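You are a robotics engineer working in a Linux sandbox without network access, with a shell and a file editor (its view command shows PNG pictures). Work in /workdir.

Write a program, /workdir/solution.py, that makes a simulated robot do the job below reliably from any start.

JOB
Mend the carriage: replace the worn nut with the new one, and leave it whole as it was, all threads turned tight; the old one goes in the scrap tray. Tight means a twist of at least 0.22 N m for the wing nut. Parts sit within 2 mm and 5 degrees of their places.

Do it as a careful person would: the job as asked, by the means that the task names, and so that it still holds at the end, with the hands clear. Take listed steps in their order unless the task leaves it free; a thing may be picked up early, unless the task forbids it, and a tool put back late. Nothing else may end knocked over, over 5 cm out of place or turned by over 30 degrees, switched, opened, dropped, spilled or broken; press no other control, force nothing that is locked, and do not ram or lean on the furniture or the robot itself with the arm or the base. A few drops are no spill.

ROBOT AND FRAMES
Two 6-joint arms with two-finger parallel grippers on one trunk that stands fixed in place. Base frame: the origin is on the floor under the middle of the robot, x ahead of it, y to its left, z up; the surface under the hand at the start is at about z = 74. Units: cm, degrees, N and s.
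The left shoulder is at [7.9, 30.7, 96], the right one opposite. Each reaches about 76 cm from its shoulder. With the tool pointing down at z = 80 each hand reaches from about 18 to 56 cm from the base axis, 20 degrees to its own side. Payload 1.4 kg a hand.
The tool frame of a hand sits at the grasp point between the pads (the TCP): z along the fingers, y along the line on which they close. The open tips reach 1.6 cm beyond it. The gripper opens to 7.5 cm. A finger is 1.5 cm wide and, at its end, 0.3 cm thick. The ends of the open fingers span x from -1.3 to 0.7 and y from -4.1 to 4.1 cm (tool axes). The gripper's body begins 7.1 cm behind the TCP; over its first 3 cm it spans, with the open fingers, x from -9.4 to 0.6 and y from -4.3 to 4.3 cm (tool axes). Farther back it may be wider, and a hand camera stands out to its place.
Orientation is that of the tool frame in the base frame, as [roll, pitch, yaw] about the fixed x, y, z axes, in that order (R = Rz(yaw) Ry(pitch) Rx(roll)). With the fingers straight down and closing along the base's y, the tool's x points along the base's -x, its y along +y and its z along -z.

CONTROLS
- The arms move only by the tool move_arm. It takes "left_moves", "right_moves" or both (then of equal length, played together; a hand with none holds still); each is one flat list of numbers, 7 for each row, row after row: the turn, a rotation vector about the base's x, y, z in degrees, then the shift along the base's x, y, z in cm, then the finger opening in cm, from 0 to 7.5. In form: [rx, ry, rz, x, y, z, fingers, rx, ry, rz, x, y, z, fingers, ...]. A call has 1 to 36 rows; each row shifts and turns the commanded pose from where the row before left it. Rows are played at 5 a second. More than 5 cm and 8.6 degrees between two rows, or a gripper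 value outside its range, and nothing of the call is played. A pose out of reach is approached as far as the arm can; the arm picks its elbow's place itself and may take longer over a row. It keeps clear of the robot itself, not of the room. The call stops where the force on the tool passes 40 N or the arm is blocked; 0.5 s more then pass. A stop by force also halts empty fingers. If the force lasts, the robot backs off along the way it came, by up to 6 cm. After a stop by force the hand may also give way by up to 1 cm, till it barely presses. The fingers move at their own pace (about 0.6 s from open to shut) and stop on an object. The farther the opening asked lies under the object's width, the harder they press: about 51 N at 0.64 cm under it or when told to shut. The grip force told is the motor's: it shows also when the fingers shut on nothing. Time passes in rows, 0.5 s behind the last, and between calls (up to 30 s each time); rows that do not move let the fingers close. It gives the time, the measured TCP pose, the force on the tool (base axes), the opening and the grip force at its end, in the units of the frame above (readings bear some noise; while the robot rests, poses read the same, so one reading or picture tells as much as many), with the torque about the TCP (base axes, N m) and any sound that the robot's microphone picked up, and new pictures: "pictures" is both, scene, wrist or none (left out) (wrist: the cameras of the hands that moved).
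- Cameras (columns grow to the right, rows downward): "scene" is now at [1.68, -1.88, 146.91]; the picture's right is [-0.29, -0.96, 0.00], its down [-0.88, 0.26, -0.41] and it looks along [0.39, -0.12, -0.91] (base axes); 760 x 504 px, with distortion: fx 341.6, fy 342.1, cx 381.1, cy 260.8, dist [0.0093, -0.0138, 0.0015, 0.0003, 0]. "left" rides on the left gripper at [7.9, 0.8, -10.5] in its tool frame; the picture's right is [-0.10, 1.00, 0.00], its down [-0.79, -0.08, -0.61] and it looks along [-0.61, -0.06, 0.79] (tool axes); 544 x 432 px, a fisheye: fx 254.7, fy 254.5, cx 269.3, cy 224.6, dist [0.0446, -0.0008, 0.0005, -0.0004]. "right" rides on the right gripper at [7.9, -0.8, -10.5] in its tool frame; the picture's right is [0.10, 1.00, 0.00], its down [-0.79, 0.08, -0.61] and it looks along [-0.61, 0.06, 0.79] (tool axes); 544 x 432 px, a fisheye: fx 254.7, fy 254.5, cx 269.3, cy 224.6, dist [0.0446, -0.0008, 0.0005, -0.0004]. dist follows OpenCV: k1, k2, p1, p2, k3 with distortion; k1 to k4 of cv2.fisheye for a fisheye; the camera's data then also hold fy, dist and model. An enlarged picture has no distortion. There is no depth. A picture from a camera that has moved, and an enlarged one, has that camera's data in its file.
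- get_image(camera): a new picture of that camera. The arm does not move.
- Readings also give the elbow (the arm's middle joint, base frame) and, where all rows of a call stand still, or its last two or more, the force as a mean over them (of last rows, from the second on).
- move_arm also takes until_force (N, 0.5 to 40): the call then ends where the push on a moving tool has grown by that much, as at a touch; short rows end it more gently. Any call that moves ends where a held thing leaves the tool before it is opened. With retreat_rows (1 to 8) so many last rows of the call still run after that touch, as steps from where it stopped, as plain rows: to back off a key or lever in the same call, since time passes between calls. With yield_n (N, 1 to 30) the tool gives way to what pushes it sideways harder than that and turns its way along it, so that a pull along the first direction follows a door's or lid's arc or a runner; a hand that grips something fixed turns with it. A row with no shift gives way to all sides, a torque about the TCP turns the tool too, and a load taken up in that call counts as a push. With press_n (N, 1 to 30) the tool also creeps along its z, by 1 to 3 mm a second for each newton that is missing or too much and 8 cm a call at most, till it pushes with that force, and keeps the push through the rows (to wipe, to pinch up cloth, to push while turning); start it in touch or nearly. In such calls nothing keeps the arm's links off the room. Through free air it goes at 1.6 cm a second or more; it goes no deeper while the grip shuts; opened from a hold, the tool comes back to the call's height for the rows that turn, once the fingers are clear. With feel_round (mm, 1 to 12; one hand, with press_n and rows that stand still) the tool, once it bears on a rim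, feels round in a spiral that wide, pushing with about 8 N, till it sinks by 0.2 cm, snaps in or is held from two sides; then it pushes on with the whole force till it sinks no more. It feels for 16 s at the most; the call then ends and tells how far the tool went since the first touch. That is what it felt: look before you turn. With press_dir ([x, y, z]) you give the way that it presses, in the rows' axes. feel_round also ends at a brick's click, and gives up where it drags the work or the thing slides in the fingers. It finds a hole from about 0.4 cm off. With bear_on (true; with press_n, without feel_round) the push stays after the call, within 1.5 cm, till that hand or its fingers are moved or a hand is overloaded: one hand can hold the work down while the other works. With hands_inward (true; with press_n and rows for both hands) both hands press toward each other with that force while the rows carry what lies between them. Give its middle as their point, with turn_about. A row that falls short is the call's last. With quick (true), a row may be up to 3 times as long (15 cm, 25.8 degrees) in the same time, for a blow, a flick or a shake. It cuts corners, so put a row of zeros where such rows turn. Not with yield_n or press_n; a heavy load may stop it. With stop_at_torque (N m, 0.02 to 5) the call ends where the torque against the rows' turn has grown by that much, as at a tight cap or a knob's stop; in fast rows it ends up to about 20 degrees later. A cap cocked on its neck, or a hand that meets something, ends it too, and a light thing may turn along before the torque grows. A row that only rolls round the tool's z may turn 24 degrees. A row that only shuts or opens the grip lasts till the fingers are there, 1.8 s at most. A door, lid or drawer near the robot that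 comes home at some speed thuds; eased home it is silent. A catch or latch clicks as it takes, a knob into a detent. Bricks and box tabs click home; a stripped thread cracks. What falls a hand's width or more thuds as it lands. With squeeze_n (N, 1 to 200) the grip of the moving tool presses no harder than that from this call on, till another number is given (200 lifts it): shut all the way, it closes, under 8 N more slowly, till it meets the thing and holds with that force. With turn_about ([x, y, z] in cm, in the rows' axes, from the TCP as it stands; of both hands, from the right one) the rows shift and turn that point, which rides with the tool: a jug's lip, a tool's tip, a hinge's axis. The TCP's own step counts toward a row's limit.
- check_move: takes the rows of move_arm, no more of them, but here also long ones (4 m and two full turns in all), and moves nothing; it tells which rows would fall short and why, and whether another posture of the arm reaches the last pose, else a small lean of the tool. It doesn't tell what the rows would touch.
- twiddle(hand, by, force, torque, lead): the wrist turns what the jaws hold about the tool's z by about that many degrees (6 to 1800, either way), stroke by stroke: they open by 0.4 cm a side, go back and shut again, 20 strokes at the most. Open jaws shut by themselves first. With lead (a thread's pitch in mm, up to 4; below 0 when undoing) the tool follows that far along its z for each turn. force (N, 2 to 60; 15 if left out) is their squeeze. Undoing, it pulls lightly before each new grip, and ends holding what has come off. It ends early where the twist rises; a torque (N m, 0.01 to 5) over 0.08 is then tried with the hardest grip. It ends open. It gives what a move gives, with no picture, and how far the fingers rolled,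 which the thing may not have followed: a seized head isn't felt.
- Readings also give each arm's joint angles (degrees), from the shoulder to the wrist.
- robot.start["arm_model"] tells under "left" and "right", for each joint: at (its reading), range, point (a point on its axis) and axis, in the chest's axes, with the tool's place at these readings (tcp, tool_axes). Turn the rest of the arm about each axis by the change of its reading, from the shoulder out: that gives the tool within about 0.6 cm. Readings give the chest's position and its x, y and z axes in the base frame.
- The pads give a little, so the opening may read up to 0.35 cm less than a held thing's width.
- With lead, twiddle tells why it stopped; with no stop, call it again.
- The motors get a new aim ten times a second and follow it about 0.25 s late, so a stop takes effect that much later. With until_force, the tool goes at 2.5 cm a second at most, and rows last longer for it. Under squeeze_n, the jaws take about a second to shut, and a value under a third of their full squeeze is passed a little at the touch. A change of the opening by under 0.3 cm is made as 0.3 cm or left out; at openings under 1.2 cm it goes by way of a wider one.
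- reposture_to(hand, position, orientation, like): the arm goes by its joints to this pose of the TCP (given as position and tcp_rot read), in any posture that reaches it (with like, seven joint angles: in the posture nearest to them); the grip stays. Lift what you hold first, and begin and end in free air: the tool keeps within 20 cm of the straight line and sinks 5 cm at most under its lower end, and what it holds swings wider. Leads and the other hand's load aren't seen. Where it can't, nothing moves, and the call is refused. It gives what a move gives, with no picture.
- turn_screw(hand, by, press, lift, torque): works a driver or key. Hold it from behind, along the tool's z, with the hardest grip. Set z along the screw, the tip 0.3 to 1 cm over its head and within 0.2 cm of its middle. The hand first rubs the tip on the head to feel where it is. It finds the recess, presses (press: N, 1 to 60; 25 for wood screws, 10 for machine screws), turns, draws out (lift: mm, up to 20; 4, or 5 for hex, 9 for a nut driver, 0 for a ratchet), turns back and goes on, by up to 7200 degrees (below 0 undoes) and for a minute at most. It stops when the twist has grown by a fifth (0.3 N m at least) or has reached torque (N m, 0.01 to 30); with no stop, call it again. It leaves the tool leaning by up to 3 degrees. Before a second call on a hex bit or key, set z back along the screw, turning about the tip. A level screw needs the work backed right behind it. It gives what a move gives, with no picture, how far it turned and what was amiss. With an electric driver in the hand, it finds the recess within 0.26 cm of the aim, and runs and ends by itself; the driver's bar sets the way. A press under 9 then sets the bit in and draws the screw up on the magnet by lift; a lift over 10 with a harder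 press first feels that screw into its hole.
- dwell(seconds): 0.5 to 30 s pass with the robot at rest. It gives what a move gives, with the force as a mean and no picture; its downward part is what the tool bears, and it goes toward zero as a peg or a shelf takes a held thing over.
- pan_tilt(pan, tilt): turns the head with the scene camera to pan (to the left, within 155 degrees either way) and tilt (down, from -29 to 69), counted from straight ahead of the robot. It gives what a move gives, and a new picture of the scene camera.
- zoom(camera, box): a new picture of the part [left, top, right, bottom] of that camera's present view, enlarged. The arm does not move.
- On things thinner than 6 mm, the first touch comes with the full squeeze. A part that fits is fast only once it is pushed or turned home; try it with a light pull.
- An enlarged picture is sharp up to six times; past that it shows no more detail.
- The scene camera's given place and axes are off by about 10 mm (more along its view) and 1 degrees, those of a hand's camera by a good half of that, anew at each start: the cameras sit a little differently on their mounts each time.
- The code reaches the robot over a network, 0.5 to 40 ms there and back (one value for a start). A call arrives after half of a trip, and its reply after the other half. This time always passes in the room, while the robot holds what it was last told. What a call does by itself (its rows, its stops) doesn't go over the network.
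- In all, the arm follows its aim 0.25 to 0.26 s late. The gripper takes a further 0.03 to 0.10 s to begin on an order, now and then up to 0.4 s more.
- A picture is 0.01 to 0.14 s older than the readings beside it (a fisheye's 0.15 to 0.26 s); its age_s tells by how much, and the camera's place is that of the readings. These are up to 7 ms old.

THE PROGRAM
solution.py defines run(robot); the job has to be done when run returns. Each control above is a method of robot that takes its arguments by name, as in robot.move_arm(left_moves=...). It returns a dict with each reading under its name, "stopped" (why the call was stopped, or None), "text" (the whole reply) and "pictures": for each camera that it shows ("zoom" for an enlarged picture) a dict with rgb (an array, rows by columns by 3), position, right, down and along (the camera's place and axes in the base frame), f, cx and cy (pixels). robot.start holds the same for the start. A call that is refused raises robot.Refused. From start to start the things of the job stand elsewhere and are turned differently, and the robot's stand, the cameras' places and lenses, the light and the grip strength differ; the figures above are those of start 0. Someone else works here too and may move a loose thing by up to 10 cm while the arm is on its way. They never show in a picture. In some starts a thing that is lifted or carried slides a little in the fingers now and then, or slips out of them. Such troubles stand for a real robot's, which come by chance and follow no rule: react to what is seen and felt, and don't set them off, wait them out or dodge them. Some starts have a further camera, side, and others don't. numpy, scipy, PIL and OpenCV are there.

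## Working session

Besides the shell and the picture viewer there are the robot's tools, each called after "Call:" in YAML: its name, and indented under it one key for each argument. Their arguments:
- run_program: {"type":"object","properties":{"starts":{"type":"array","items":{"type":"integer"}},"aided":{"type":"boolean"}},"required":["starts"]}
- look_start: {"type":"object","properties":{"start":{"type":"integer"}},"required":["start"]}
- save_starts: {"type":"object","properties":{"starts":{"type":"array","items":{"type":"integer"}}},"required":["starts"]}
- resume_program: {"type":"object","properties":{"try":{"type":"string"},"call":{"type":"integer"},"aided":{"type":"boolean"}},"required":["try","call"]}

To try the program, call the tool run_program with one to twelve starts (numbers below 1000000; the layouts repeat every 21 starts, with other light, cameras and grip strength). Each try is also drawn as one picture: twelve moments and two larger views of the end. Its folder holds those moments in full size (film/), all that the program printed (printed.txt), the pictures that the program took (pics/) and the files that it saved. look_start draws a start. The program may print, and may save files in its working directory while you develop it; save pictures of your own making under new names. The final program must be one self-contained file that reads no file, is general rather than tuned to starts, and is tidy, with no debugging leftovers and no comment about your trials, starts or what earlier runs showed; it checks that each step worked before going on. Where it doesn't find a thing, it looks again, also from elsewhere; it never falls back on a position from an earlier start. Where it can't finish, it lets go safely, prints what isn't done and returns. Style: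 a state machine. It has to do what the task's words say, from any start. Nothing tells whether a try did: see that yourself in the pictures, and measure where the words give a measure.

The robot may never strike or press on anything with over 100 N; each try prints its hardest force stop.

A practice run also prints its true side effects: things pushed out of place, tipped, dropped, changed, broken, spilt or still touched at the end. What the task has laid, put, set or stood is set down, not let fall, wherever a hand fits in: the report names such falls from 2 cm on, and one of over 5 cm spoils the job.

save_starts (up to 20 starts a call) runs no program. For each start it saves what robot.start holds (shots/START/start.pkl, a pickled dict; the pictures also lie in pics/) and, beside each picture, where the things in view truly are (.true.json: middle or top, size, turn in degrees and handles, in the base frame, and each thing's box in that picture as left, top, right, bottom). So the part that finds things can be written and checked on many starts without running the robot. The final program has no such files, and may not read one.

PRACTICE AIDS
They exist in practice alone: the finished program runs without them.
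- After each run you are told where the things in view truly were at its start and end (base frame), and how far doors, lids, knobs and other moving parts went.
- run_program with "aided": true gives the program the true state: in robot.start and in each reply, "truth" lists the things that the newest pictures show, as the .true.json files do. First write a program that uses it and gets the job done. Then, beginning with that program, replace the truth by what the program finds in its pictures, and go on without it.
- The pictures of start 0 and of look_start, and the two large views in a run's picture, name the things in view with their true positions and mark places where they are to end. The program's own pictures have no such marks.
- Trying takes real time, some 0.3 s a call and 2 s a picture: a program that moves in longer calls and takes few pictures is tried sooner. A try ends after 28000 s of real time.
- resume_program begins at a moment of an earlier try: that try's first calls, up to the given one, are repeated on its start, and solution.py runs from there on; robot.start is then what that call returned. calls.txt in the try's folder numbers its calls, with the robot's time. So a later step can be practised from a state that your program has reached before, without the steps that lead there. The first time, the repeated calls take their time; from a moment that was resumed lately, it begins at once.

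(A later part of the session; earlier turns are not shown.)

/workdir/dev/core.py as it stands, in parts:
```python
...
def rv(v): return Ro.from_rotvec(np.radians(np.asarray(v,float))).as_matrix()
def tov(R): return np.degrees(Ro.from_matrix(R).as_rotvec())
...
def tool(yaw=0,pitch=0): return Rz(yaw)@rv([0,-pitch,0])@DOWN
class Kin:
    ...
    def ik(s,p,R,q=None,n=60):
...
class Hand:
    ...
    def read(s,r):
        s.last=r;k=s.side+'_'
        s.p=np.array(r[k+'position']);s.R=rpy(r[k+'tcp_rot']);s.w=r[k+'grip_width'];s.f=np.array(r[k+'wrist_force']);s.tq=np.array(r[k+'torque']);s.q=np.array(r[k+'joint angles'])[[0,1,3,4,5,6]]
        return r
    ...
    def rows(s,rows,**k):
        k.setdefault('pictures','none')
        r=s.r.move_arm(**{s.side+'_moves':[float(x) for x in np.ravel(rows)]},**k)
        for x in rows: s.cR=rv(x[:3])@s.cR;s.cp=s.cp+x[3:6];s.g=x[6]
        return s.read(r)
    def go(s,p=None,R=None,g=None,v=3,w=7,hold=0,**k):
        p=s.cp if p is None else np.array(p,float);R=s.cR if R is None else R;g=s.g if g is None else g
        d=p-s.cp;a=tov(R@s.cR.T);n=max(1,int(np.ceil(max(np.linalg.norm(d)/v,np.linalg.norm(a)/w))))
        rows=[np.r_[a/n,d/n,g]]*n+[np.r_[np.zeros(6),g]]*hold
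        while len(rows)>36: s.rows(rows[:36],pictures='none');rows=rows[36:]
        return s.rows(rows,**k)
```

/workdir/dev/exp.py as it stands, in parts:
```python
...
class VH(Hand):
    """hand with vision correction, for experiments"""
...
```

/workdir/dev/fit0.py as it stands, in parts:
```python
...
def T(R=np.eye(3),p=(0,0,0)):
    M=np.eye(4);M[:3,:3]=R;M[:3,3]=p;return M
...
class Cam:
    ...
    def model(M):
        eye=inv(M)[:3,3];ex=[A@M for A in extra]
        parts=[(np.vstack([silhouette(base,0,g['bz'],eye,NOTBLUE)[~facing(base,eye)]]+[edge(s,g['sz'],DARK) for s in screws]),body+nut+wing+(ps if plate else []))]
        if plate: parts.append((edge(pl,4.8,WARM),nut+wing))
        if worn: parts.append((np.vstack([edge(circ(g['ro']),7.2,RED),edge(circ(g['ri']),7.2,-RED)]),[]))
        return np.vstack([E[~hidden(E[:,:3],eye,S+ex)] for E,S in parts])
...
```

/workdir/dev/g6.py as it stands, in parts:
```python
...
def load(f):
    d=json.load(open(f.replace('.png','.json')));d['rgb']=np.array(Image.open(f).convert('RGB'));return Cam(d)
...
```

Call:
run_program:
  starts: [0]
  aided: true

```text
start 0: the program ran to its end; ended at 146 s after 16 calls; force stops 0; side effects: carriage nut worn is still touched; picture: runs/006_start0/film.png
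truly, at the start (base frame, cm): new nut middle [62.6, -0.2, 76.0], turned -75.0 degrees; keeper plate middle [48.5, -8.0, 78.4], turned -90.0 degrees; wing nut middle [48.5, -1.6, 79.9], turned -90.0 degrees; wing nut middle [48.5, -14.4, 79.9], turned -90.0 degrees; worn nut middle [48.5, -8.0, 79.2], turned -90.0 degrees; scrap tray top [51.0, -44.0, 74.4], turned -93.0 degrees; scrap tray middle [51.0, -44.0, 75.4], turned -93.0 degrees
truly, at the end (base frame, cm): new nut middle [62.6, -0.2, 76.0], turned -75.0 degrees; keeper plate middle [48.5, -8.0, 78.4], turned -90.0 degrees; wing nut middle [48.5, -1.6, 79.9], turned -90.0 degrees; wing nut middle [48.5, -14.4, 79.9], turned 45.0 degrees; worn nut middle [48.5, -8.0, 79.2], turned -89.0 degrees; scrap tray top [51.0, -44.0, 74.4], turned -93.0 degrees; scrap tray middle [51.0, -44.0, 75.4], turned -93.0 degrees; leaflet middle [85.5, -20.9, 87.3], turned -106.0 degrees
above t=4.8 p=[ 48.52 -13.98  84.02] dp=[0.09 0.21 0.01] dR=[-0.06  0.04  0.02] w=5.21 gf=0.1 f=[ 0.1  0.2 -0.4] tq=[ 0.04 -0.01  0.02] q=[19.3 55.6 54.4 68.5 92.1 22.6] stop=None
  see 159 1.0 true [ 48.44 -14.32  84.1 ] jump [-0.08  0.11 -0.02] [-0.27  0.23  0.15]
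  see 152 1.0 true [ 48.39 -14.43  82.83] jump [ 0.01 -0.02  0.01] [ 0.07 -0.01  0.05]
  see 136 1.0 true [ 48.47 -14.35  81.1 ] jump [-0.01  0.    0.02] [-0.17  0.03 -0.07]
down t=11.4 p=[ 48.55 -13.99  80.99] dp=[0.01 0.25 0.19] dR=[ 0.01 -0.15  0.12] w=5.21 gf=0.0 f=[-0.8  0.2  0.3] tq=[ 0.    0.03 -0.03] q=[19.2 56.6 59.5 62.  92.1 22.7] stop=None
: [48.31, -14.21, 80.96]
right_tcp_rot: [-179.0, -1.8, -67.2]
right_wrist_force: [-1.4, -0.7, -0.3]
right_mean force: [-1.56, -0.47, 0.04]
right_torque: [-0.02, 0.0, -0.03]
right_grip_width: 7.49
right_gripper_force: 0.0
right_joint angles: [26.7, 47.0, 0.0, 78.0, 54.1, 91.8, -86.2]
right_elbow: [24.99, -20.4, 114.01]
 , tilt: [-16.6, 66.0]
fingers rolled: -127.0
strokes: 5
   truth [([48.5, -1.6, 79.9], -90.0, 0), ([48.5, -14.4, 79.9], 34.0, 0)]
  see 77 1.0 true [ 48.56 -14.26  80.82] jump [ 0.34  0.31 -0.24] [-0.59  0.16 -0.07]
, tilt: [-16.6, 66.0]
fingers rolled: -13.0
strokes: 3
   truth [([48.5, -1.6, 79.9], -90.0, 0), ([48.5, -14.4, 79.9], 45.0, 0)]
 t=145.9 p=[ 48.07 -14.45  81.26] dp=[-0.47 -0.21  0.46] dR=[ -5.12   7.07 146.1 ] w=7.49 gf=0.0 f=[-0.8  0.4  0.7] tq=[ 0.08  0.   -0.09] q=[  26.7   43.    84.9   53.1   93.8 -115.9] stop=None
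  see 125 0.95 true [ 48.25 -14.57  81.07] jump [-0.07 -0.07 -0.05] [-0.17  0.12 -0.46]
```

```bash
cd /workdir/dev && cat > e4.py <<'EOF'
import time
def run(robot):
    H=VH(robot,'right',T(p=(48.5,-8,74)),(0,0,0,-.95,.43,.94),T(rv([1.4,2.2,3.45]),(0,-.45,.1)))
    def sh(tag):
        qc,_=H.kin.ik(H.cp,H.cR,H.q)
        print(tag,H.last['time_s'],'dp',H.p-H.cp,'dR',tov(H.R@H.cR.T),'dq',H.q-qc,'f',H.f)
    H.go([48.5,-12,86],tool(0,20),g=5.2);sh('go')
    for i in range(8): H.read(robot.dwell(seconds=.5 if i<5 else 2));sh('dwell')
    for d in ([.1,0,0],[0,.1,0],[0,0,-.1],[0,-.1,0]):
        for i in range(5):
            H.go(H.cp+d);sh(str(d))
    H.go([48.5,-16,88]);sh('go')
    tg=np.array([48.5,-12,86]);H.go(tg)
    for i in range(6):
        print('err',H.p-tg);H.go(H.cp+.8*(tg-H.p))
    print('err',H.p-tg)
    for k in (1,2):
      H.go([48.5,-16,88]);H.go(tg);sh('go')
      for i in range(3):
        H.rows([np.r_[0,0,0,np.array([1,1,1])*a,5.2] for a in np.diff(np.array([0,.4,-.3,.2,-.1,0])*k)]);sh('wiggle')
EOF
cat core.py fit0.py exp.py e4.py > ../solution.py
```

```text
(no output)
```

Call:
run_program:
  starts: [0]

```text
start 0: the program ran to its end; ended at 49 s after 47 calls; force stops 0; side effects: none; picture: runs/007_start0/film.png
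truly, at the start (base frame, cm): new nut middle [62.6, -0.2, 76.0], turned -75.0 degrees; keeper plate middle [48.5, -8.0, 78.4], turned -90.0 degrees; wing nut middle [48.5, -1.6, 79.9], turned -90.0 degrees; wing nut middle [48.5, -14.4, 79.9], turned -90.0 degrees; worn nut middle [48.5, -8.0, 79.2], turned -90.0 degrees; scrap tray top [51.0, -44.0, 74.4], turned -93.0 degrees; scrap tray middle [51.0, -44.0, 75.4], turned -93.0 degrees
truly, at the end (base frame, cm): new nut middle [62.6, -0.2, 76.0], turned -75.0 degrees; keeper plate middle [48.5, -8.0, 78.4], turned -90.0 degrees; wing nut middle [48.5, -1.6, 79.9], turned -90.0 degrees; wing nut middle [48.5, -14.4, 79.9], turned -90.0 degrees; worn nut middle [48.5, -8.0, 79.2], turned -90.0 degrees; scrap tray top [51.0, -44.0, 74.4], turned -93.0 degrees; scrap tray middle [51.0, -44.0, 75.4], turned -93.0 degrees; leaflet middle [85.5, -20.9, 87.3], turned -106.0 degrees
 0.14] dR [ 0.28 -0.3   0.  ] dq [-0.25 -0.38  0.47 -0.4  -0.21 -0.15] f [-1.8 -0.1  0.8]
[0, 0, -0.1] 23.2 dp [ 0.04 -0.08  0.24] dR [ 0.28 -0.3   0.  ] dq [-0.15 -0.54  0.43 -0.3  -0.21 -0.15] f [ 0.  -0.4  0. ]
[0, 0, -0.1] 23.9 dp [ 0.04 -0.05  0.25] dR [ 0.28 -0.3   0.1 ] dq [-0.15 -0.5   0.3  -0.31 -0.21 -0.15] f [ 0.4 -0.1  1.2]
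[0, 0, -0.1] 24.7 dp [ 0.04 -0.06  0.37] dR [ 0.28 -0.4   0.  ] dq [-0.15 -0.56  0.17 -0.12 -0.21 -0.15] f [0.6 0.1 0.7]
[0, 0, -0.1] 25.4 dp [ 0.08 -0.03  0.42] dR [ 0.38 -0.4   0.04] dq [-0.15 -0.62  0.14 -0.03 -0.21 -0.15] f [-0.1 -0.1  1.2]
[0, 0, -0.1] 26.2 dp [ 0.04 -0.04  0.37] dR [ 0.28 -0.4   0.1 ] dq [-0.15 -0.59  0.21 -0.13 -0.21 -0.15] f [-2.3 -2.8 -0.2]
[0, -0.1, 0] 26.9 dp [0.04 0.04 0.33] dR [ 0.28 -0.3   0.  ] dq [-0.04 -0.49  0.15 -0.05 -0.17 -0.04] f [ 0.3 -0.8  1.3]
[0, -0.1, 0] 27.6 dp [0.02 0.11 0.24] dR [ 0.28 -0.4   0.  ] dq [ 0.08 -0.39  0.18 -0.27 -0.14  0.07] f [-0.4 -0.7 -0.6]
[0, -0.1, 0] 28.4 dp [0.01 0.05 0.09] dR [ 0.28 -0.3   0.  ] dq [-0.   -0.3   0.31 -0.38 -0.1   0.08] f [0.2 0.2 1.2]
[0, -0.1, 0] 29.1 dp [-0.    0.06  0.1 ] dR [ 0.19 -0.2  -0.03] dq [ 0.01 -0.3   0.25 -0.2  -0.06  0.09] f [ 3.2  1.8 -0.2]
[0, -0.1, 0] 29.9 dp [0.01 0.12 0.06] dR [ 0.19 -0.2  -0.03] dq [ 0.13 -0.11  0.09 -0.22 -0.03  0.1 ] f [0.7 0.8 0. ]
go 30.8 dp [ 0.    0.06 -0.08] dR [-0.09 -0.3  -0.13] dq [ 0.13 -0.08  0.41 -0.53  0.25  0.19] f [ 3.1  0.7 -0.1]
err [-0.21 -0.19 -0.05]
err [0.07 0.   0.13]
err [0.08 0.   0.07]
err [0.06 0.05 0.02]
err [0.02 0.06 0.  ]
err [-0.07  0.   -0.16]
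err [-0.09  0.   -0.13]
go 38.0 dp [-0.11 -0.05 -0.02] dR [0.09 0.   0.03] dq [-0.03 -0.26  0.63 -0.33 -0.11 -0.04] f [-1.4 -0.2  0.8]
wiggle 39.6 dp [-0.02  0.   -0.16] dR [ 0.09  0.1  -0.07] dq [-0.03  0.14  0.22 -0.33 -0.11  0.06] f [ 1.  -0.5 -0.4]
wiggle 41.1 dp [-0.03  0.08 -0.04] dR [ 0.19 -0.1  -0.03] dq [ 0.07 -0.16  0.32 -0.33 -0.11  0.06] f [-3.7 -2.4 -0.8]
wiggle 42.6 dp [-0.11  0.08 -0.15] dR [0.09 0.   0.03] dq [ 0.07 -0.16  0.52 -0.43 -0.11  0.06] f [-2.4 -1.6  0. ]
go 44.5 dp [-0.2  -0.15  0.15] dR [ 0.09 -0.1   0.03] dq [-0.13 -0.76  0.93 -0.33 -0.11 -0.14] f [ 2.3  0.  -0.5]
wiggle 46.1 dp [-0.11 -0.03 -0.06] dR [-0.   0.1 -0. ] dq [-0.03 -0.16  0.42 -0.13 -0.01 -0.04] f [-1.1  0.4 -0.6]
wiggle 47.6 dp [-0.24  0.03 -0.37] dR [-0.09  0.1   0.07] dq [ 0.17 -0.06  1.03 -0.83 -0.01  0.06] f [-3.8 -1.4 -0.6]
wiggle 49.1 dp [-0.17 -0.06 -0.21] dR [-0.  0. -0.] dq [-0.03 -0.26  0.83 -0.53 -0.01  0.06] f [-1.6 -0.5 -0.4]
```

```bash
cd /workdir; head -20 runs/007_start0/printed.txt
```

```text
go 2.4 dp [0.07 0.14 0.22] dR [ 0.19 -0.   -0.03] dq [ 0.07  0.04 -0.57  0.46 -0.11  0.16] f [-5.4 -2.  -0.8]
dwell 3.4 dp [0.11 0.18 0.24] dR [ 0.19 -0.1  -0.03] dq [ 0.07  0.04 -0.67  0.47 -0.11  0.16] f [-1.   0.1  0.6]
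dwell 4.4 dp [0.11 0.18 0.24] dR [ 0.19 -0.1  -0.03] dq [ 0.07  0.04 -0.67  0.47 -0.11  0.16] f [-1.3 -0.2  0.5]
dwell 5.5 dp [0.11 0.18 0.24] dR [ 0.19 -0.1  -0.03] dq [ 0.07  0.04 -0.67  0.47 -0.11  0.16] f [-1.  -0.2  0.2]
dwell 6.5 dp [0.12 0.18 0.24] dR [ 0.19 -0.1  -0.03] dq [ 0.07  0.14 -0.67  0.46 -0.11  0.16] f [-1.1 -1.5 -0.7]
dwell 7.5 dp [0.12 0.18 0.24] dR [ 0.19 -0.1  -0.03] dq [ 0.07  0.14 -0.67  0.46 -0.11  0.16] f [-1.4 -0.2  0.5]
dwell 10.0 dp [0.12 0.18 0.24] dR [ 0.19 -0.1  -0.03] dq [ 0.07  0.14 -0.67  0.46 -0.11  0.16] f [-0.8 -0.4  0. ]
dwell 12.6 dp [0.12 0.18 0.24] dR [ 0.19 -0.1  -0.03] dq [ 0.07  0.14 -0.67  0.46 -0.11  0.16] f [-1.3 -0.9 -0.3]
dwell 15.1 dp [0.13 0.18 0.24] dR [ 0.19 -0.1  -0.03] dq [ 0.07  0.14 -0.77  0.47 -0.11  0.16] f [-1.5 -0.7  0.5]
[0.1, 0, 0] 15.8 dp [0.05 0.14 0.19] dR [ 0.19 -0.1  -0.03] dq [ 0.02 -0.07 -0.43  0.24 -0.09  0.11] f [-1.7  0.8 -0.5]
[0.1, 0, 0] 16.6 dp [-0.05  0.14  0.2 ] dR [ 0.19 -0.1  -0.03] dq [ 0.08 -0.27 -0.09  0.11 -0.07  0.15] f [-1.3 -0.9  0.3]
[0.1, 0, 0] 17.3 dp [-0.09  0.19  0.09] dR [ 0.19 -0.1   0.17] dq [ 0.23 -0.18  0.05 -0.02 -0.06  0.1 ] f [-5.  -2.2 -1.5]
[0.1, 0, 0] 18.1 dp [-0.14  0.1   0.13] dR [ 0.19 -0.1  -0.03] dq [ 0.08 -0.38  0.39 -0.15 -0.04  0.15] f [-1.  -0.8  0.7]
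[0.1, 0, 0] 18.8 dp [-0.05  0.13  0.14] dR [ 0.28 -0.3   0.  ] dq [ 0.13 -0.29  0.34 -0.28 -0.03  0.2 ] f [-3.1 -0.7 -0.8]
[0, 0.1, 0] 19.5 dp [-0.07  0.1   0.14] dR [ 0.19 -0.3   0.07] dq [ 0.11 -0.49  0.51 -0.37 -0.06  0.09] f [ 0.4 -0.5  1. ]
[0, 0.1, 0] 20.3 dp [0.01 0.08 0.19] dR [ 0.28 -0.3   0.1 ] dq [-0.   -0.38  0.27 -0.25 -0.1  -0.02] f [-3.2 -1.2 -0.7]
[0, 0.1, 0] 21.0 dp [-0.03  0.07  0.18] dR [ 0.28 -0.3   0.1 ] dq [ 0.08 -0.48  0.44 -0.33 -0.14  0.07] f [-1.  -1.1  1.2]
[0, 0.1, 0] 21.7 dp [-0.02 -0.04  0.18] dR [ 0.28 -0.3   0.1 ] dq [-0.04 -0.58  0.6  -0.41 -0.17 -0.04] f [-1.6 -2.3 -0.2]
[0, 0.1, 0] 22.5 dp [ 0.04 -0.13  0.14] dR [ 0.28 -0.3   0.  ] dq [-0.25 -0.38  0.47 -0.4  -0.21 -0.15] f [-1.8 -0.1  0.8]
[0, 0, -0.1] 23.2 dp [ 0.04 -0.08  0.24] dR [ 0.28 -0.3   0.  ] dq [-0.15 -0.54  0.43 -0.3  -0.21 -0.15] f [ 0.  -0.4  0. ]
```

```bash
cd /workdir/dev
cat > p1_geom.py <<'EOF'
import cv2
import numpy as np
from scipy.ndimage import gaussian_filter1d
from scipy.spatial import ConvexHull

inv = np.linalg.inv
norm = np.linalg.norm


# ---------------------------------------------------------------- poses (cm, degrees)

def rot(vector):
    return cv2.Rodrigues(np.radians(np.asarray(vector, float)))[0]


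def rotvec(R):
    return np.degrees(cv2.Rodrigues(np.ascontiguousarray(R[:3, :3]))[0].ravel())


def pose(p=(0, 0, 0), R=None):
    M = np.eye(4)
    M[:3, 3] = p
    if R is not None:
        M[:3, :3] = R
    return M


def shift(x=0., y=0., z=0.):
    return pose((x, y, z))


def turn(x=0., y=0., z=0.):
    return pose(R=rot((x, y, z)))


def twist(v):
    """Pose from a rotation vector and a shift."""
    return pose(v[3:6], rot(v[:3]))


def untwist(M):
    return np.r_[rotvec(M), M[:3, 3]]


def carry(M, points):
    return np.asarray(points, float) @ M[:3, :3].T + M[:3, 3]


def heading(M):
    return np.degrees(np.arctan2(M[1, 0] - M[0, 1], M[0, 0] + M[1, 1]))


def tilt(M):
    return np.degrees(np.arccos(np.clip(M[2, 2], -1, 1)))


def wrap(angle, period=360.):
    return (angle + period / 2) % period - period / 2


def blend(A, B, u):
    return pose(A[:3, 3] + u * (B[:3, 3] - A[:3, 3]), rot(u * rotvec(B @ inv(A))) @ A[:3, :3])


def tool_at(p, yaw=0., lean=0.):
    """Tool pose with the fingers down, leaning away from the hand's camera."""
    return pose(p) @ turn(z=yaw) @ turn(y=180 - lean)


class Chain:
    """Kinematics of one arm."""
    MOVING = [0, 1, 3, 4, 5, 6]
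    STRAIGHT_ELBOW = 15.

    def __init__(self, model, chest):
        self.points = np.array(model['point'])[self.MOVING] + chest
        axes = np.array(model['axis'])[self.MOVING]
        self.axes = axes / norm(axes, axis=1)[:, None]
        self.home = np.array(model['at'])[self.MOVING]
        self.low, self.high = np.array(model['range'])[self.MOVING].T
        self.low[2] = self.STRAIGHT_ELBOW
        self.tool = pose(np.array(model['tcp']) + chest, rot(rotvec(np.array(model['tool_axes']).T)))

    def forward(self, q):
        """Tool pose, and its Jacobian (turn, then shift, per degree) in the base frame."""
        R, t = np.eye(3), np.zeros(3)
        axes, points = np.empty((6, 3)), np.empty((6, 3))
        for j in range(6):
            axes[j], points[j] = R @ self.axes[j], R @ self.points[j] + t
            Q = rot(self.axes[j] * (q[j] - self.home[j]))
            t = t + R @ (self.points[j] - Q @ self.points[j])
            R = R @ Q
        H = pose(t, R) @ self.tool
        return H, np.r_[axes.T, np.radians(np.cross(axes, H[:3, 3] - points)).T]

    def inverse(self, H, q, offset=0.):
        """Joint readings near q that give H, and how far they miss it."""
        scale = np.array([.35, .35, .35, 1, 1, 1])
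        q = np.array(q, float)
        for _ in range(40):
            now, J = self.forward(q + offset)
            miss = scale * np.r_[rotvec(H @ inv(now)), H[:3, 3] - now[:3, 3]]
            if norm(miss) < 2e-3:
                break
            J = J * scale[:, None]
            step = np.linalg.solve(J.T @ J + 2e-4 * np.eye(6), J.T @ miss)
            moved = np.clip(q + step * min(1, 20 / np.abs(step).max()), self.low, self.high)
            if np.abs(moved - q).max() < 1e-3:
                break
            q = moved
        return q, norm(miss)
EOF
cat > t1.py <<'EOF'
from p1_geom import *
import pickle,time
d=pickle.load(open('../shots/0/start.pkl','rb'))
K={s:Chain(d['arm_model'][s],np.array([0,0,96])) for s in ('left','right')}
print(np.round(tool_at((0,0,0),0,20),2))
t=time.time()
for s,(x,y) in [('right',(48.5,-14.4)),('right',(48.5,-1.6)),('left',(48.5,3.4)),('left',(53.5,5.6)),('left',(53.5,.6)),('right',(53.5,-4.4))]:
  for lean in (0,10,20,25,30,35,40):
      out=''
      for yaw in range(-150,151,10):
        q,e=K[s].inverse(tool_at((x,y,80.7),yaw,lean),K[s].home*[1,1,1,1,1,0]+[0,0,0,0,0,np.clip(yaw*(1 if s=='left' else -1),-90,90)])
        out+='#' if e<.05 and q[2]>35 and abs(q[5])<113 and abs(q[3])<84 else '+' if e<.05 else '.'
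      print(s.ljust(5),x,y,str(lean).rjust(2),out[:15],out[15],out[16:])
print(time.time()-t)
EOF
python3 t1.py
```

```text
[[-0.94  0.    0.34  0.  ]
 [ 0.    1.    0.    0.  ]
 [-0.34  0.   -0.94  0.  ]
 [ 0.    0.    0.    1.  ]]
right 48.5 -14.4  0 .....+######### # #############+.
right 48.5 -14.4 10 ......######### # #############..
right 48.5 -14.4 20 ......+######## # #############..
right 48.5 -14.4 25 ......+######## # ############+..
right 48.5 -14.4 30 .......######## # ############...
right 48.5 -14.4 35 .......######## # ############...
right 48.5 -14.4 40 .......+####### # ###########+...
right 48.5 -1.6  0 .......####+... . ..........+####
right 48.5 -1.6 10 .......######## # ##############+
right 48.5 -1.6 20 ........+###### # #############+.
right 48.5 -1.6 25 .........###### # ############+..
right 48.5 -1.6 30 .........+##### # ############+..
right 48.5 -1.6 35 .........+##### # ############...
right 48.5 -1.6 40 ..........##### # ############...
left  48.5 3.4  0 +#####+........ . ..+#####+......
left  48.5 3.4 10 +############## # ########.......
left  48.5 3.4 20 .############## # #######+.......
left  48.5 3.4 25 ..############# # #######........
left  48.5 3.4 30 ..############# # ######.........
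left  48.5 3.4 35 ..+############ # ######.........
left  48.5 3.4 40 ...############ # ######.........
left  53.5 5.6  0 .#+............ . .......+#......
left  53.5 5.6 10 ............... . ...............
left  53.5 5.6 20 .....+######### # ####+..........
left  53.5 5.6 25 .....########## # ####+..........
left  53.5 5.6 30 ....+########## # ####+..........
left  53.5 5.6 35 ....+########## # #####..........
left  53.5 5.6 40 .....########## # #####..........
left  53.5 0.6  0 ............... . ...............
left  53.5 0.6 10 ............... . ...............
left  53.5 0.6 20 ........+++###+ + +..............
left  53.5 0.6 25 ......+######## # #+.............
left  53.5 0.6 30 ......######### # ##+............
left  53.5 0.6 35 .....+######### # ###............
left  53.5 0.6 40 .....########## # ###+...........
right 53.5 -4.4  0 ......++....... . .............++
right 53.5 -4.4 10 ............... . ...............
right 53.5 -4.4 20 ...........+### # ########++.....
right 53.5 -4.4 25 ...........#### # #########+.....
right 53.5 -4.4 30 ..........+#### # ##########.....
right 53.5 -4.4 35 ..........+#### # ##########.....
right 53.5 -4.4 40 ..........+#### # ##########.....
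2.328479528427124
```

```bash
cd /workdir/dev && cat > p2_vision.py <<'EOF'


# ---------------------------------------------------------------- pictures and edge fitting

# Colour weights that are higher inside an outline than outside it; ANY takes any contrast.
WARM = np.array([1., 0, -1])
RED = np.array([.5, -1, .5])
NOT_BLUE = np.array([0, 2., -2])
LIGHT = np.ones(3) / 3
DARK = -LIGHT
ANY = np.zeros(3)


class View:
    """A picture and its lens."""

    def __init__(self, picture):
        self.rgb = np.asarray(picture['rgb'], np.float32)
        self.size = np.array(self.rgb.shape[1::-1])
        self.f = np.array([picture['f'], picture.get('fy', picture['f'])])
        self.centre = np.array([picture['cx'], picture['cy']])
        self.fisheye = np.array(picture['dist'][:4]) if picture.get('model') == 'fisheye' else None

    def bend(self, angle):
        return angle * (1 + sum(k * angle ** (2 * i + 2) for i, k in enumerate(self.fisheye)))

    def project(self, X):
        if self.fisheye is None:
            return X[..., :2] / np.maximum(X[..., 2:], .5) * self.f + self.centre
        r = norm(X[..., :2], axis=-1, keepdims=True) + 1e-9
        return X[..., :2] / r * self.bend(np.minimum(np.arctan2(r, X[..., 2:]), 1.6)) * self.f + self.centre

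    def rays(self, uv):
        xy = (np.asarray(uv, float) - self.centre) / self.f
        if self.fisheye is not None:
            r = norm(xy, axis=-1, keepdims=True) + 1e-9
            angles = np.linspace(0, 1.5, 200)
            xy = xy / r * np.tan(np.interp(r, self.bend(angles), angles))
        return np.concatenate([xy, np.ones_like(xy[..., :1])], -1)

    def shows(self, X, margin=4):
        uv = self.project(X)
        return (X[..., 2] > 2) & (uv > margin).all(-1) & (uv < self.size - 1 - margin).all(-1)

    def colours(self, uv):
        flat = np.asarray(uv, np.float32).reshape(len(uv), -1, 2)
        out = cv2.remap(self.rgb, flat[..., 0], flat[..., 1], cv2.INTER_LINEAR, borderMode=cv2.BORDER_REPLICATE)
        return out.reshape(uv.shape[:-1] + (3,))


def rounded(a, b, r, step=.3, centre=(0, 0)):
    """Outline of a rounded rectangle: rows of x, y and the outward normal."""
    rows = []
    for k, corner in enumerate([(a - r, b - r), (r - a, b - r), (r - a, r - b), (a - r, r - b)]):
        n = np.array([np.cos(k * np.pi / 2), np.sin(k * np.pi / 2)])
        length = 2 * ((a if k % 2 else b) - r)
        count = round(length / step)
        for i in range(count):
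            rows.append([*(corner + r * n + np.array([n[1], -n[0]]) * length * (1 - (i + .5) / count)), *n])
        count = round(r * np.pi / 2 / step)
        for i in range(count):
            angle = (k + (i + .5) / count) * np.pi / 2
            n = np.array([np.cos(angle), np.sin(angle)])
            rows.append([*(corner + r * n), *n])
    return np.array(rows) + [*centre, 0, 0]


def circle(r, centre=(0, 0), count=24):
    angle = (np.arange(count) + .5) * 2 * np.pi / count
    n = np.c_[np.cos(angle), np.sin(angle)]
    return np.c_[r * n + centre, n]


def rim(outline, z, colour):
    """Edge samples (point, tangent, colour weights) of an outline at height z."""
    n = len(outline)
    return np.c_[outline[:, :2], np.broadcast_to(z, n), -outline[:, 3], outline[:, 2], np.zeros(n),
                 np.tile(colour, (n, 1))]


def line(a, b, colour, count):
    """Edge samples from a to b, with the inside on their left as the camera sees them."""
    a, b = np.array(a, float), np.array(b, float)
    return np.c_[np.linspace(a, b, count), np.tile(np.r_[(b - a) / norm(b - a), colour], (count, 1))]


def facing(outline, eye):
    return ((eye[:2] - outline[:, :2]) * outline[:, 2:]).sum(1) > 0


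def flanks(r, z0, z1, eye, colour, centre=(0, 0), count=6):
    """The two straight sides of an upright cylinder."""
    d = eye[:2] - centre
    if norm(d) < 1.5 * r:
        return np.empty((0, 9))
    towards, spread = np.arctan2(d[1], d[0]), np.arccos(r / norm(d))
    a, b = (r * np.array([np.cos(t), np.sin(t)]) + centre for t in (towards + spread, towards - spread))
    return np.r_[line([*a, z0], [*a, z1], colour, count), line([*b, z1], [*b, z0], colour, count)]


def prism(outline, z0, z1, grow=0.):
    """A convex solid as rows of half spaces."""
    o = outline[np.unique(outline[:, 2:].round(2), axis=0, return_index=True)[1]]
    sides = np.c_[o[:, 2:], np.zeros(len(o)), -(o[:, :2] * o[:, 2:]).sum(1) - grow]
    return np.r_[sides, [[0, 0, 1, -z1 - grow], [0, 0, -1, z0]]]


def hull(points, grow=0.):
    return np.unique(ConvexHull(points).equations.round(5), axis=0) - [0, 0, 0, grow]


def placed(solids, M):
    return [S @ inv(M) for S in solids]


def hidden(points, eye, solids):
    out = np.zeros(len(points), bool)
    for S in solids:
        depth, rate = points @ S[:, :3].T + S[:, 3], (eye - points) @ S[:, :3].T
        t = -depth / np.where(np.abs(rate) < 1e-9, 1e-9, rate)
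        out |= np.where(rate >= 0, t, 1).min(1) > np.maximum(np.where(rate < 0, t, 0).max(1), .004)
    return out


def unhidden(edges, eye, solids):
    return edges[~hidden(edges[:, :3], eye, solids)]


def contrast(view, M, edges, offsets):
    """Pixel, outward normal and edge strength along that normal for every sample."""
    uv = view.project(carry(M, edges[:, :3]))
    t = view.project(carry(M, edges[:, :3] + .01 * edges[:, 3:6])) - uv
    t /= norm(t, axis=1)[:, None] + 1e-12
    n = np.c_[-t[:, 1], t[:, 0]]
    grid = (uv[:, None, None] + offsets[:, None, None] * n[:, None, None]
            + np.array([-1.5, 0, 1.5])[:, None] * t[:, None, None])
    slope = 2 * gaussian_filter1d(view.colours(grid).mean(2), 2, axis=1, order=1, mode='nearest')
    signed = -(slope * edges[:, None, 6:]).sum(2)
    return uv, n, np.where(edges[:, 6:].any(1)[:, None], signed, norm(slope, axis=2) / 1.7)


def search(view, M, edges, reach):
    """Where the picture has each edge, within reach pixels of the model."""
    offsets = np.arange(-reach - 3, reach + 3.1, .5)
    uv, n, g = contrast(view, M, edges, offsets)
    core = g[:, 6:-6]
    peaks = np.where((core >= g[:, 5:-7]) & (core >= g[:, 7:-5]), core, 0)
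    k = np.argmax(peaks * np.exp(-.5 * (offsets[6:-6] / reach) ** 2), 1)
    i = np.arange(len(edges))
    a, b, c = g[i, k + 5], g[i, k + 6], g[i, k + 7]
    offset = offsets[k + 6] + .5 * np.clip(.5 * (a - c) / np.minimum(a - 2 * b + c, -1e-6), -1, 1)
    return uv + offset[:, None] * n, n, peaks[i, k] > 2


class Match:
    """A fitted pose in the camera's frame, with its support and its information matrix."""

    def __init__(self, M, count=0, share=0., information=None):
        self.M, self.count, self.share, self.information = M, count, share, information


def fit(view, guess, model, spread, reaches=(12, 7, 4, 3, 3), blockers=(), start=None):
    """Fit model(eye) -> edges to the picture; spread is how far the guess may be off."""
    M = guess if start is None else start
    prior = 1 / np.array(spread, float) ** 2
    for reach in reaches:
        eye = inv(M)[:3, 3]
        edges = unhidden(model(eye), eye, placed(blockers, inv(M)))
        edges = edges[view.shows(carry(M, edges[:, :3]))]
        if len(edges) < 8:
            return Match(M)
        points = edges[:, :3]
        found, n, clear = search(view, M, edges, reach)
        for tolerance in (.6, .4, .3, .25):
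            X = carry(M, points)
            uv = view.project(X)
            error = ((found - uv) * n).sum(1)
            g = np.stack([((view.project(X + 1e-3 * axis) - uv) * n).sum(1) for axis in M[:3, :3].T], 1) * 1e3
            J = np.c_[np.radians(np.cross(points, g)), g]
            s = max(1., reach * tolerance)
            w = clear / (1 + (error / s) ** 2) ** 2 / (1.5 * s) ** 2
            information = J.T @ (J * w[:, None])
            M = M @ twist(np.linalg.solve(information + np.diag(prior),
                                          J.T @ (w * error) - prior * untwist(inv(guess) @ M)))
    good = clear & (np.abs(((found - view.project(carry(M, points))) * n).sum(1)) < 1.5)
    match = Match(M, good.sum(), good.mean(), information)
    match.debug = (view, points, good)  # DEV
    return match
EOF
cat > p3_models.py <<'EOF'


# ---------------------------------------------------------------- shapes

def finger_edges(width):
    """The fingers' outer edges and ends as the hand's camera sees them."""
    edges = []
    for s in (-1, 1):
        for (z0, t0), (z1, t1) in (((1.35, .33), (-.6, .668)), ((-1.2, .792), (-3.5, 1.735))):
            ends = [(.62 - .013 * z0, s * (width / 2 + t0), z0), (.62 - .013 * z1, s * (width / 2 + t1), z1)]
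            edges.append(line(*ends[::-s], DARK, 10))
        y = s * (width / 2 + .19)
        edges.append(line((.6, y + .04, 1.6), (.6, y - .04, 1.6), DARK, 3))
    return np.vstack(edges)


def hand_solids(width, grow=.15):
    sections = [(1.6, -.4, .3), (-.85, -2.8, .7), (-3.5, -7, 1.8), (-7, -9.4, 3.5)]
    solids = [hull([(x, s * (width / 2 + y), z) for z, back, thick in part for x in (.65, back) for y in (0, thick)], grow)
              for s in (-1, 1) for part in (sections[:2], sections[1:])]
    return solids + [hull([(x, y, z) for x in (-9.4, .8) for y in (-6, 6) for z in (-4.5, -12)])]


STUDS = (-6.4, 6.4)
BASE = rounded(4.99, 10.48, 0, .4)
SCREWS = np.vstack([circle(.5, (x, y), 12) for x in (-3.9, 3.9) for y in (-9.4, 9.4)])
PLATE = rounded(2.5, 8, .85)
BODY = [prism(rounded(3.2, 3.2, .6), 1.2, 4, .1), prism(rounded(1.9, 8, 1), 1.2, 4, .1)]


def carriage_model(plate=True, worn=True):
    nut = [prism(circle(1.7), 4, 7.2, .1)]
    wings = [prism(circle(2, (0, y)), 4.8, 7) for y in STUDS]
    slab = [prism(PLATE, 4, 4.8, .1)]

    def model(eye):
        base = np.r_[rim(BASE[~facing(BASE, eye)], 1.2, NOT_BLUE), rim(SCREWS, 1.25, DARK)]
        edges = [unhidden(base, eye, BODY + nut + wings + slab)]
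        if plate:
            edges.append(unhidden(rim(PLATE, 4.8, WARM), eye, nut + wings))
        if worn:
            edges += [rim(circle(1.66), 7.2, RED), rim(circle(1.17), 7.2, -RED)]
        return np.vstack(edges)
    return model
EOF
cat > p4_arm.py <<'EOF'


# ---------------------------------------------------------------- one arm

class Arm:
    """An arm, its camera, and a Kalman filter for how far the true hand is from the read one.

    The filter's state is: joint offsets, joint play, a twist of the base and a twist of the tool.
    """
    SPREAD = np.r_[1.5, 2, 2.5, 2.5, 2.5, 3, .25, .4, .5, .5, .5, .4, .3, .3, 1, 1.5, 1.5, 1, .6, .6, .6, .15, .1, .2]

    def __init__(self, robot, side):
        start = robot.start
        self.robot, self.side = robot, side
        self.chain = Chain(start['arm_model'][side], np.array(start['chest position']))
        self.state = np.zeros(24)
        self.cov = np.diag(self.SPREAD ** 2)
        self.q = self.chain.home
        self.read(start)
        self.aim, self.opening = self.reading, self.width
        picture = start['pictures'][side]
        self.lens = View(picture)
        axes = rot(rotvec(np.c_[picture['right'], picture['down'], picture['along']]))
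        self.mount = inv(self.reading) @ pose(picture['position'], axes)

    def read(self, reply):
        key = self.side + '_'
        roll, pitch, yaw = reply[key + 'tcp_rot']
        self.reading = pose(reply[key + 'position']) @ turn(z=yaw) @ turn(y=pitch) @ turn(x=roll)
        q = self.chain.inverse(self.reading, np.array(reply[key + 'joint angles'])[Chain.MOVING])[0]
        kept = np.exp(-np.abs(q - self.q).max() / 60)
        fade = np.r_[np.ones(6), np.full(6, kept), np.ones(12)]
        self.state = self.state * fade
        self.cov = self.cov * np.outer(fade, fade) + np.diag((1 - fade ** 2) * self.SPREAD ** 2)
        self.q, self.reply = q, reply
        self.width = reply[key + 'grip_width']
        self.force = np.array(reply[key + 'wrist_force'])
        self.torque = np.array(reply[key + 'torque'])
        return reply

    def predict(self, x):
        return twist(x[12:18]) @ self.chain.forward(self.q + x[:6] + x[6:12])[0] @ twist(x[18:])

    @property
    def hand(self):
        return self.predict(self.state)

    @property
    def camera(self):
        return self.hand @ self.mount

    def learn(self, fixed, match):
        """Take in a sighting of a thing whose true pose is fixed."""
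        noise = inv(match.information + 1e-3 * np.eye(6)) + np.diag([.1, .1, .1, .01, .01, .01]) ** 2

        def error(x):
            return untwist(inv(match.M) @ inv(self.predict(x) @ self.mount) @ fixed)

        x = self.state
        for _ in range(2):
            e = error(x)
            J = np.stack([error(x + 1e-2 * d) - e for d in np.eye(24)], 1) * 1e2
            gain = self.cov @ J.T @ inv(J @ self.cov @ J.T + noise)
            x = self.state - gain @ (e + J @ (self.state - x))
        self.state, self.cov = x, self.cov - gain @ J @ self.cov

    def joints_for(self, H, near=None):
        x = self.state
        return self.chain.inverse(inv(twist(x[12:18])) @ H @ inv(twist(x[18:])),
                                  self.q if near is None else near, x[:6] + x[6:12])

    def send(self, rows, **options):
        moves = [float(v) for row in rows for v in row]
        reply = self.read(self.robot.move_arm(**{self.side + '_moves': moves}, pictures='none', **options))
        for row in rows:
            self.aim = pose(self.aim[:3, 3] + row[3:6], rot(row[:3]) @ self.aim[:3, :3])
        self.opening = rows[-1][6]
        if reply['stopped']:
            self.aim = self.reading
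        return reply['stopped']

    def follow(self, poses, opening=None, step=3., swing=8., rest=0, **options):
        """Move through true poses; returns why the move was stopped, if it was."""
        opening = self.opening if opening is None else opening
        rows, q, at = [], self.q, self.aim
        for H in poses:
            q = self.joints_for(H, q)[0]
            goal = self.chain.forward(q)[0]
            change = np.r_[rotvec(goal @ inv(at)), goal[:3, 3] - at[:3, 3]]
            count = max(1, int(np.ceil(max(norm(change[:3]) / swing, norm(change[3:]) / step))))
            rows += [np.r_[change / count, opening]] * count
            at = goal
        rows += [np.r_[np.zeros(6), opening]] * rest
        for i in range(0, len(rows), 36):
            stopped = self.send(rows[i:i + 36], **options)
            if stopped:
                return stopped

    def grip(self, opening, **options):
        return self.send([np.r_[np.zeros(6), opening]], **options)

    def settle(self, H, tolerance=.08, tries=4, weights=(1, 1, 1)):
        """Work the joints' friction out of the hand's position."""
        for _ in range(tries):
            miss = H[:3, 3] - self.hand[:3, 3]
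            if norm(miss * weights) < tolerance:
                return
            self.send([np.r_[np.zeros(3), .8 * np.clip(miss, -1, 1), self.opening]])

    def zoom(self, points, margin=25):
        """An enlarged picture of the given true points."""
        uv = self.lens.project(carry(inv(self.camera), points))
        low, high = np.clip([uv.min(0) - margin, uv.max(0) + margin], 0, self.lens.size)
        half = np.clip((high - low).max() / 2, 50, 170)
        middle = np.clip((low + high) / 2, half, self.lens.size - half)
        box = [int(v) for v in np.r_[middle - half, middle + half]]
        return View(self.robot.zoom(camera=self.side, box=box)['pictures']['zoom'])

    def blockers(self, grow=.2):
        return placed(hand_solids(self.width, grow), inv(self.mount))
EOF
cat > dbg.py <<'EOF'


import pickle
from PIL import Image
np.set_printoptions(precision=2, suppress=True, linewidth=170)
def dshow(a,tag=''):
    r=a.reply;H=a.hand
    print(f"{tag} t={r['time_s']} true={H[:3,3]} lag={a.reading[:3,3]-a.aim[:3,3]} {rotvec(a.reading@inv(a.aim))} w={a.width} gf={r[a.side+'_gripper_force']} f={a.force} tq={a.torque} stop={r['stopped']}")
def dtruth(a,*names):
    print('    truth',[(t['centre'],t['yaw'],t['tilt']) for t in a.reply.get('truth',[]) if t['name'] in names and 'centre' in t])
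def dtext(a):
    print('   TEXT',[l for l in a.reply['text'].split('\n') if not l.startswith(('left_','right_','chest','head','time'))])
def dsee(a,C,model,reaches=(12,7,4,3,3),pts=None):
    v=a.zoom(carry(C,[(x,y,1) for x in (-5,5) for y in (-10.5,10.5)]) if pts is None else pts)
    m=fit(v,inv(a.camera)@C,model,[3,3,3,1,1,1],reaches,a.blockers())
    old=a.hand
    if m.share>.6: a.learn(C,m)
    print('  see',m.count,round(m.share,2),'true',a.hand[:3,3],'jump',a.hand[:3,3]-old[:3,3],rotvec(a.hand@inv(old)))
    return v
def dstart0(robot):
    a=Arm(robot,'right');a.mount=inv(twist([0,0,0,-.95,.43,.94]))@a.mount
    a.state[:6]=[-.78,1.59,-1.68,1.43,-1.72,-4.07];a.state[18:]=[0,.6,-.2,0,0,-.4]
    return a,shift(48.5,-8,74)
EOF
cat > e5.py <<'EOF'
def run(robot):
    a,C=dstart0(robot);model=carriage_model()
    S=np.array([48.5,-14.4,0]);lean=20
    def at(z,yaw): 
        return tool_at(S+[0,0,z],yaw,lean)@shift(-.1,0,-1.6)   # fingertip middle at S,z
    for yaw in (-60,100,0):
        a.follow([blend(a.hand,at(83,yaw),u) for u in (.25,.5,.75,1)],5,rest=1);dsee(a,C,model)
    psi=0;z=79.3
    for k in range(14):
        y0=(psi+60)%90-60;tips=abs(wrap(y0-psi,180))<45
        if k: a.follow([at(z,y) for y in np.arange(y1,y0-1,-7.5)],rest=1)
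        else: a.follow([at(z,y0)],rest=1)
        dshow(a,f'{k} back');dsee(a,C,model)
        a.settle(at(z,y0),.1,2)
        a.grip(0,squeeze_n=20);dshow(a,f'  grip tips={tips}');dtruth(a,'wing nut')
        y1=120
        a.follow([at(z,y) for y in np.arange(y0,y1+1,7.5)]);dshow(a,'  turned');dtruth(a,'wing nut');dtext(a)
        psi+=y1-y0
        a.grip(5);dtruth(a,'wing nut')
        t=[t for t in a.reply['truth'] if t['name']=='wing nut' and t['centre'][1]<-8]
        if t: z=t[0]['centre'][2]-.6
        if z>80.1: break
EOF
cat p1_geom.py p2_vision.py p3_models.py p4_arm.py dbg.py e5.py > ../solution.py
```

```text
(no output)
```

Call:
run_program:
  starts: [0]
  aided: true

```text
start 0: the program ran to its end; ended at 217 s after 100 calls; force stops 0; side effects: none; picture: runs/008_start0/film.png
truly, at the start (base frame, cm): new nut middle [62.6, -0.2, 76.0], turned -75.0 degrees; keeper plate middle [48.5, -8.0, 78.4], turned -90.0 degrees; wing nut middle [48.5, -1.6, 79.9], turned -90.0 degrees; wing nut middle [48.5, -14.4, 79.9], turned -90.0 degrees; worn nut middle [48.5, -8.0, 79.2], turned -90.0 degrees; scrap tray top [51.0, -44.0, 74.4], turned -93.0 degrees; scrap tray middle [51.0, -44.0, 75.4], turned -93.0 degrees
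truly, at the end (base frame, cm): new nut middle [62.6, -0.2, 76.0], turned -75.0 degrees; keeper plate middle [48.5, -8.0, 78.4], turned -90.0 degrees; wing nut middle [48.5, -1.6, 79.9], turned -90.0 degrees; wing nut middle [48.5, -14.4, 80.6], turned -159.0 degrees; worn nut middle [48.5, -8.0, 79.2], turned -90.0 degrees; scrap tray top [51.0, -44.0, 74.4], turned -93.0 degrees; scrap tray middle [51.0, -44.0, 75.4], turned -93.0 degrees; leaflet middle [85.5, -20.9, 87.3], turned -106.0 degrees
 -0.02  0.22] [-0.1  -0.15 -0.03] w=5.04 gf=0.1 f=[-1.7 -1.2  0.1] tq=[ 0.    0.01 -0.01] stop=None
  see 156 1.0 true [ 48.45 -14.04  81.67] jump [ 0.01 -0.01  0.01] [-0.01 -0.02 -0.01]
  grip tips=True t=179.6 true=[ 48.28 -13.99  81.31] lag=[0.2  0.   0.12] [-0.06 -0.23 -0.09] w=3.74 gf=19.4 f=[1.4 0.7 0.7] tq=[0.04 0.04 0.  ] stop=None
    truth [([48.5, -1.6, 79.9], -90.0, 0), ([48.5, -14.4, 80.5], 27.0, 0)]
  turned t=185.2 true=[ 48.62 -14.79  81.28] lag=[-0.09 -0.01 -0.15] [-0.43  0.24 -0.01] w=3.74 gf=19.4 f=[-5.5 -1.3 -0.6] tq=[ 0.01 -0.02 -0.01] stop=None
    truth [([48.5, -1.6, 79.9], -90.0, 0), ([48.5, -14.4, 80.6], -153.0, 0)]
   TEXT ["right joints allow a turn about the tool's z of: [220.0, -10.0]"]
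    truth [([48.5, -1.6, 79.9], -90.0, 0), ([48.5, -14.4, 80.6], -153.0, 0)]
12 back t=191.9 true=[ 48.43 -13.98  81.68] lag=[0.16 0.03 0.14] [ 0.04  0.02 -0.06] w=5.04 gf=0.0 f=[-1.3 -0.8  0.4] tq=[ 0.02 -0.02 -0.01] stop=None
  see 156 1.0 true [ 48.43 -13.99  81.69] jump [ 0.   -0.01  0.01] [-0.02 -0.01  0.02]
  grip tips=True t=195.0 true=[ 48.28 -14.04  81.46] lag=[ 0.22 -0.01  0.11] [-0.14 -0.07 -0.16] w=3.74 gf=15.4 f=[1.5 0.1 0. ] tq=[0.02 0.03 0.03] stop=None
    truth [([48.5, -1.6, 79.9], -90.0, 0), ([48.5, -14.4, 80.6], -153.0, 0)]
  turned t=200.6 true=[ 48.74 -14.7   81.6 ] lag=[0.02 0.09 0.07] [ 0.09 -0.13 -0.16] w=3.74 gf=16.0 f=[-3.3 -0.7  0.2] tq=[-0.01  0.    0.02] stop=None
    truth [([48.5, -1.6, 79.9], -90.0, 0), ([48.6, -14.3, 80.9], 27.0, 2)]
   TEXT ["right joints allow a turn about the tool's z of: [220.0, -10.0]"]
    truth [([48.5, -1.6, 79.9], -90.0, 0), ([48.5, -14.4, 80.6], 27.0, 0)]
13 back t=207.3 true=[ 48.35 -14.    81.72] lag=[0.07 0.01 0.18] [-0.1  -0.15  0.08] w=5.04 gf=0.0 f=[-1.9 -0.1 -1.4] tq=[0.01 0.01 0.03] stop=None
  see 156 1.0 true [ 48.35 -13.98  81.73] jump [0.   0.02 0.02] [ 0.03 -0.02 -0.04]
  grip tips=True t=210.2 true=[ 48.29 -13.96  81.28] lag=[0.15 0.11 0.04] [-0.14 -0.07  0.04] w=3.71 gf=20.1 f=[3.  1.2 1.9] tq=[-0.01  0.07  0.01] stop=None
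    truth [([48.5, -1.6, 79.9], -90.0, 0), ([48.5, -14.4, 80.6], 28.0, 0)]
  turned t=215.8 true=[ 48.78 -14.78  81.6 ] lag=[0.05 0.02 0.08] [0.21 0.16 0.24] w=3.71 gf=19.3 f=[-2.  -0.5 -0.2] tq=[-0.01  0.   -0.04] stop=None
    truth [([48.5, -1.6, 79.9], -90.0, 0), ([48.6, -14.2, 81.0], -152.0, 0)]
   TEXT ["right joints allow a turn about the tool's z of: [220.0, -10.0]"]
    truth [([48.5, -1.6, 79.9], -90.0, 0), ([48.5, -14.4, 80.6], -159.0, 0)]
```

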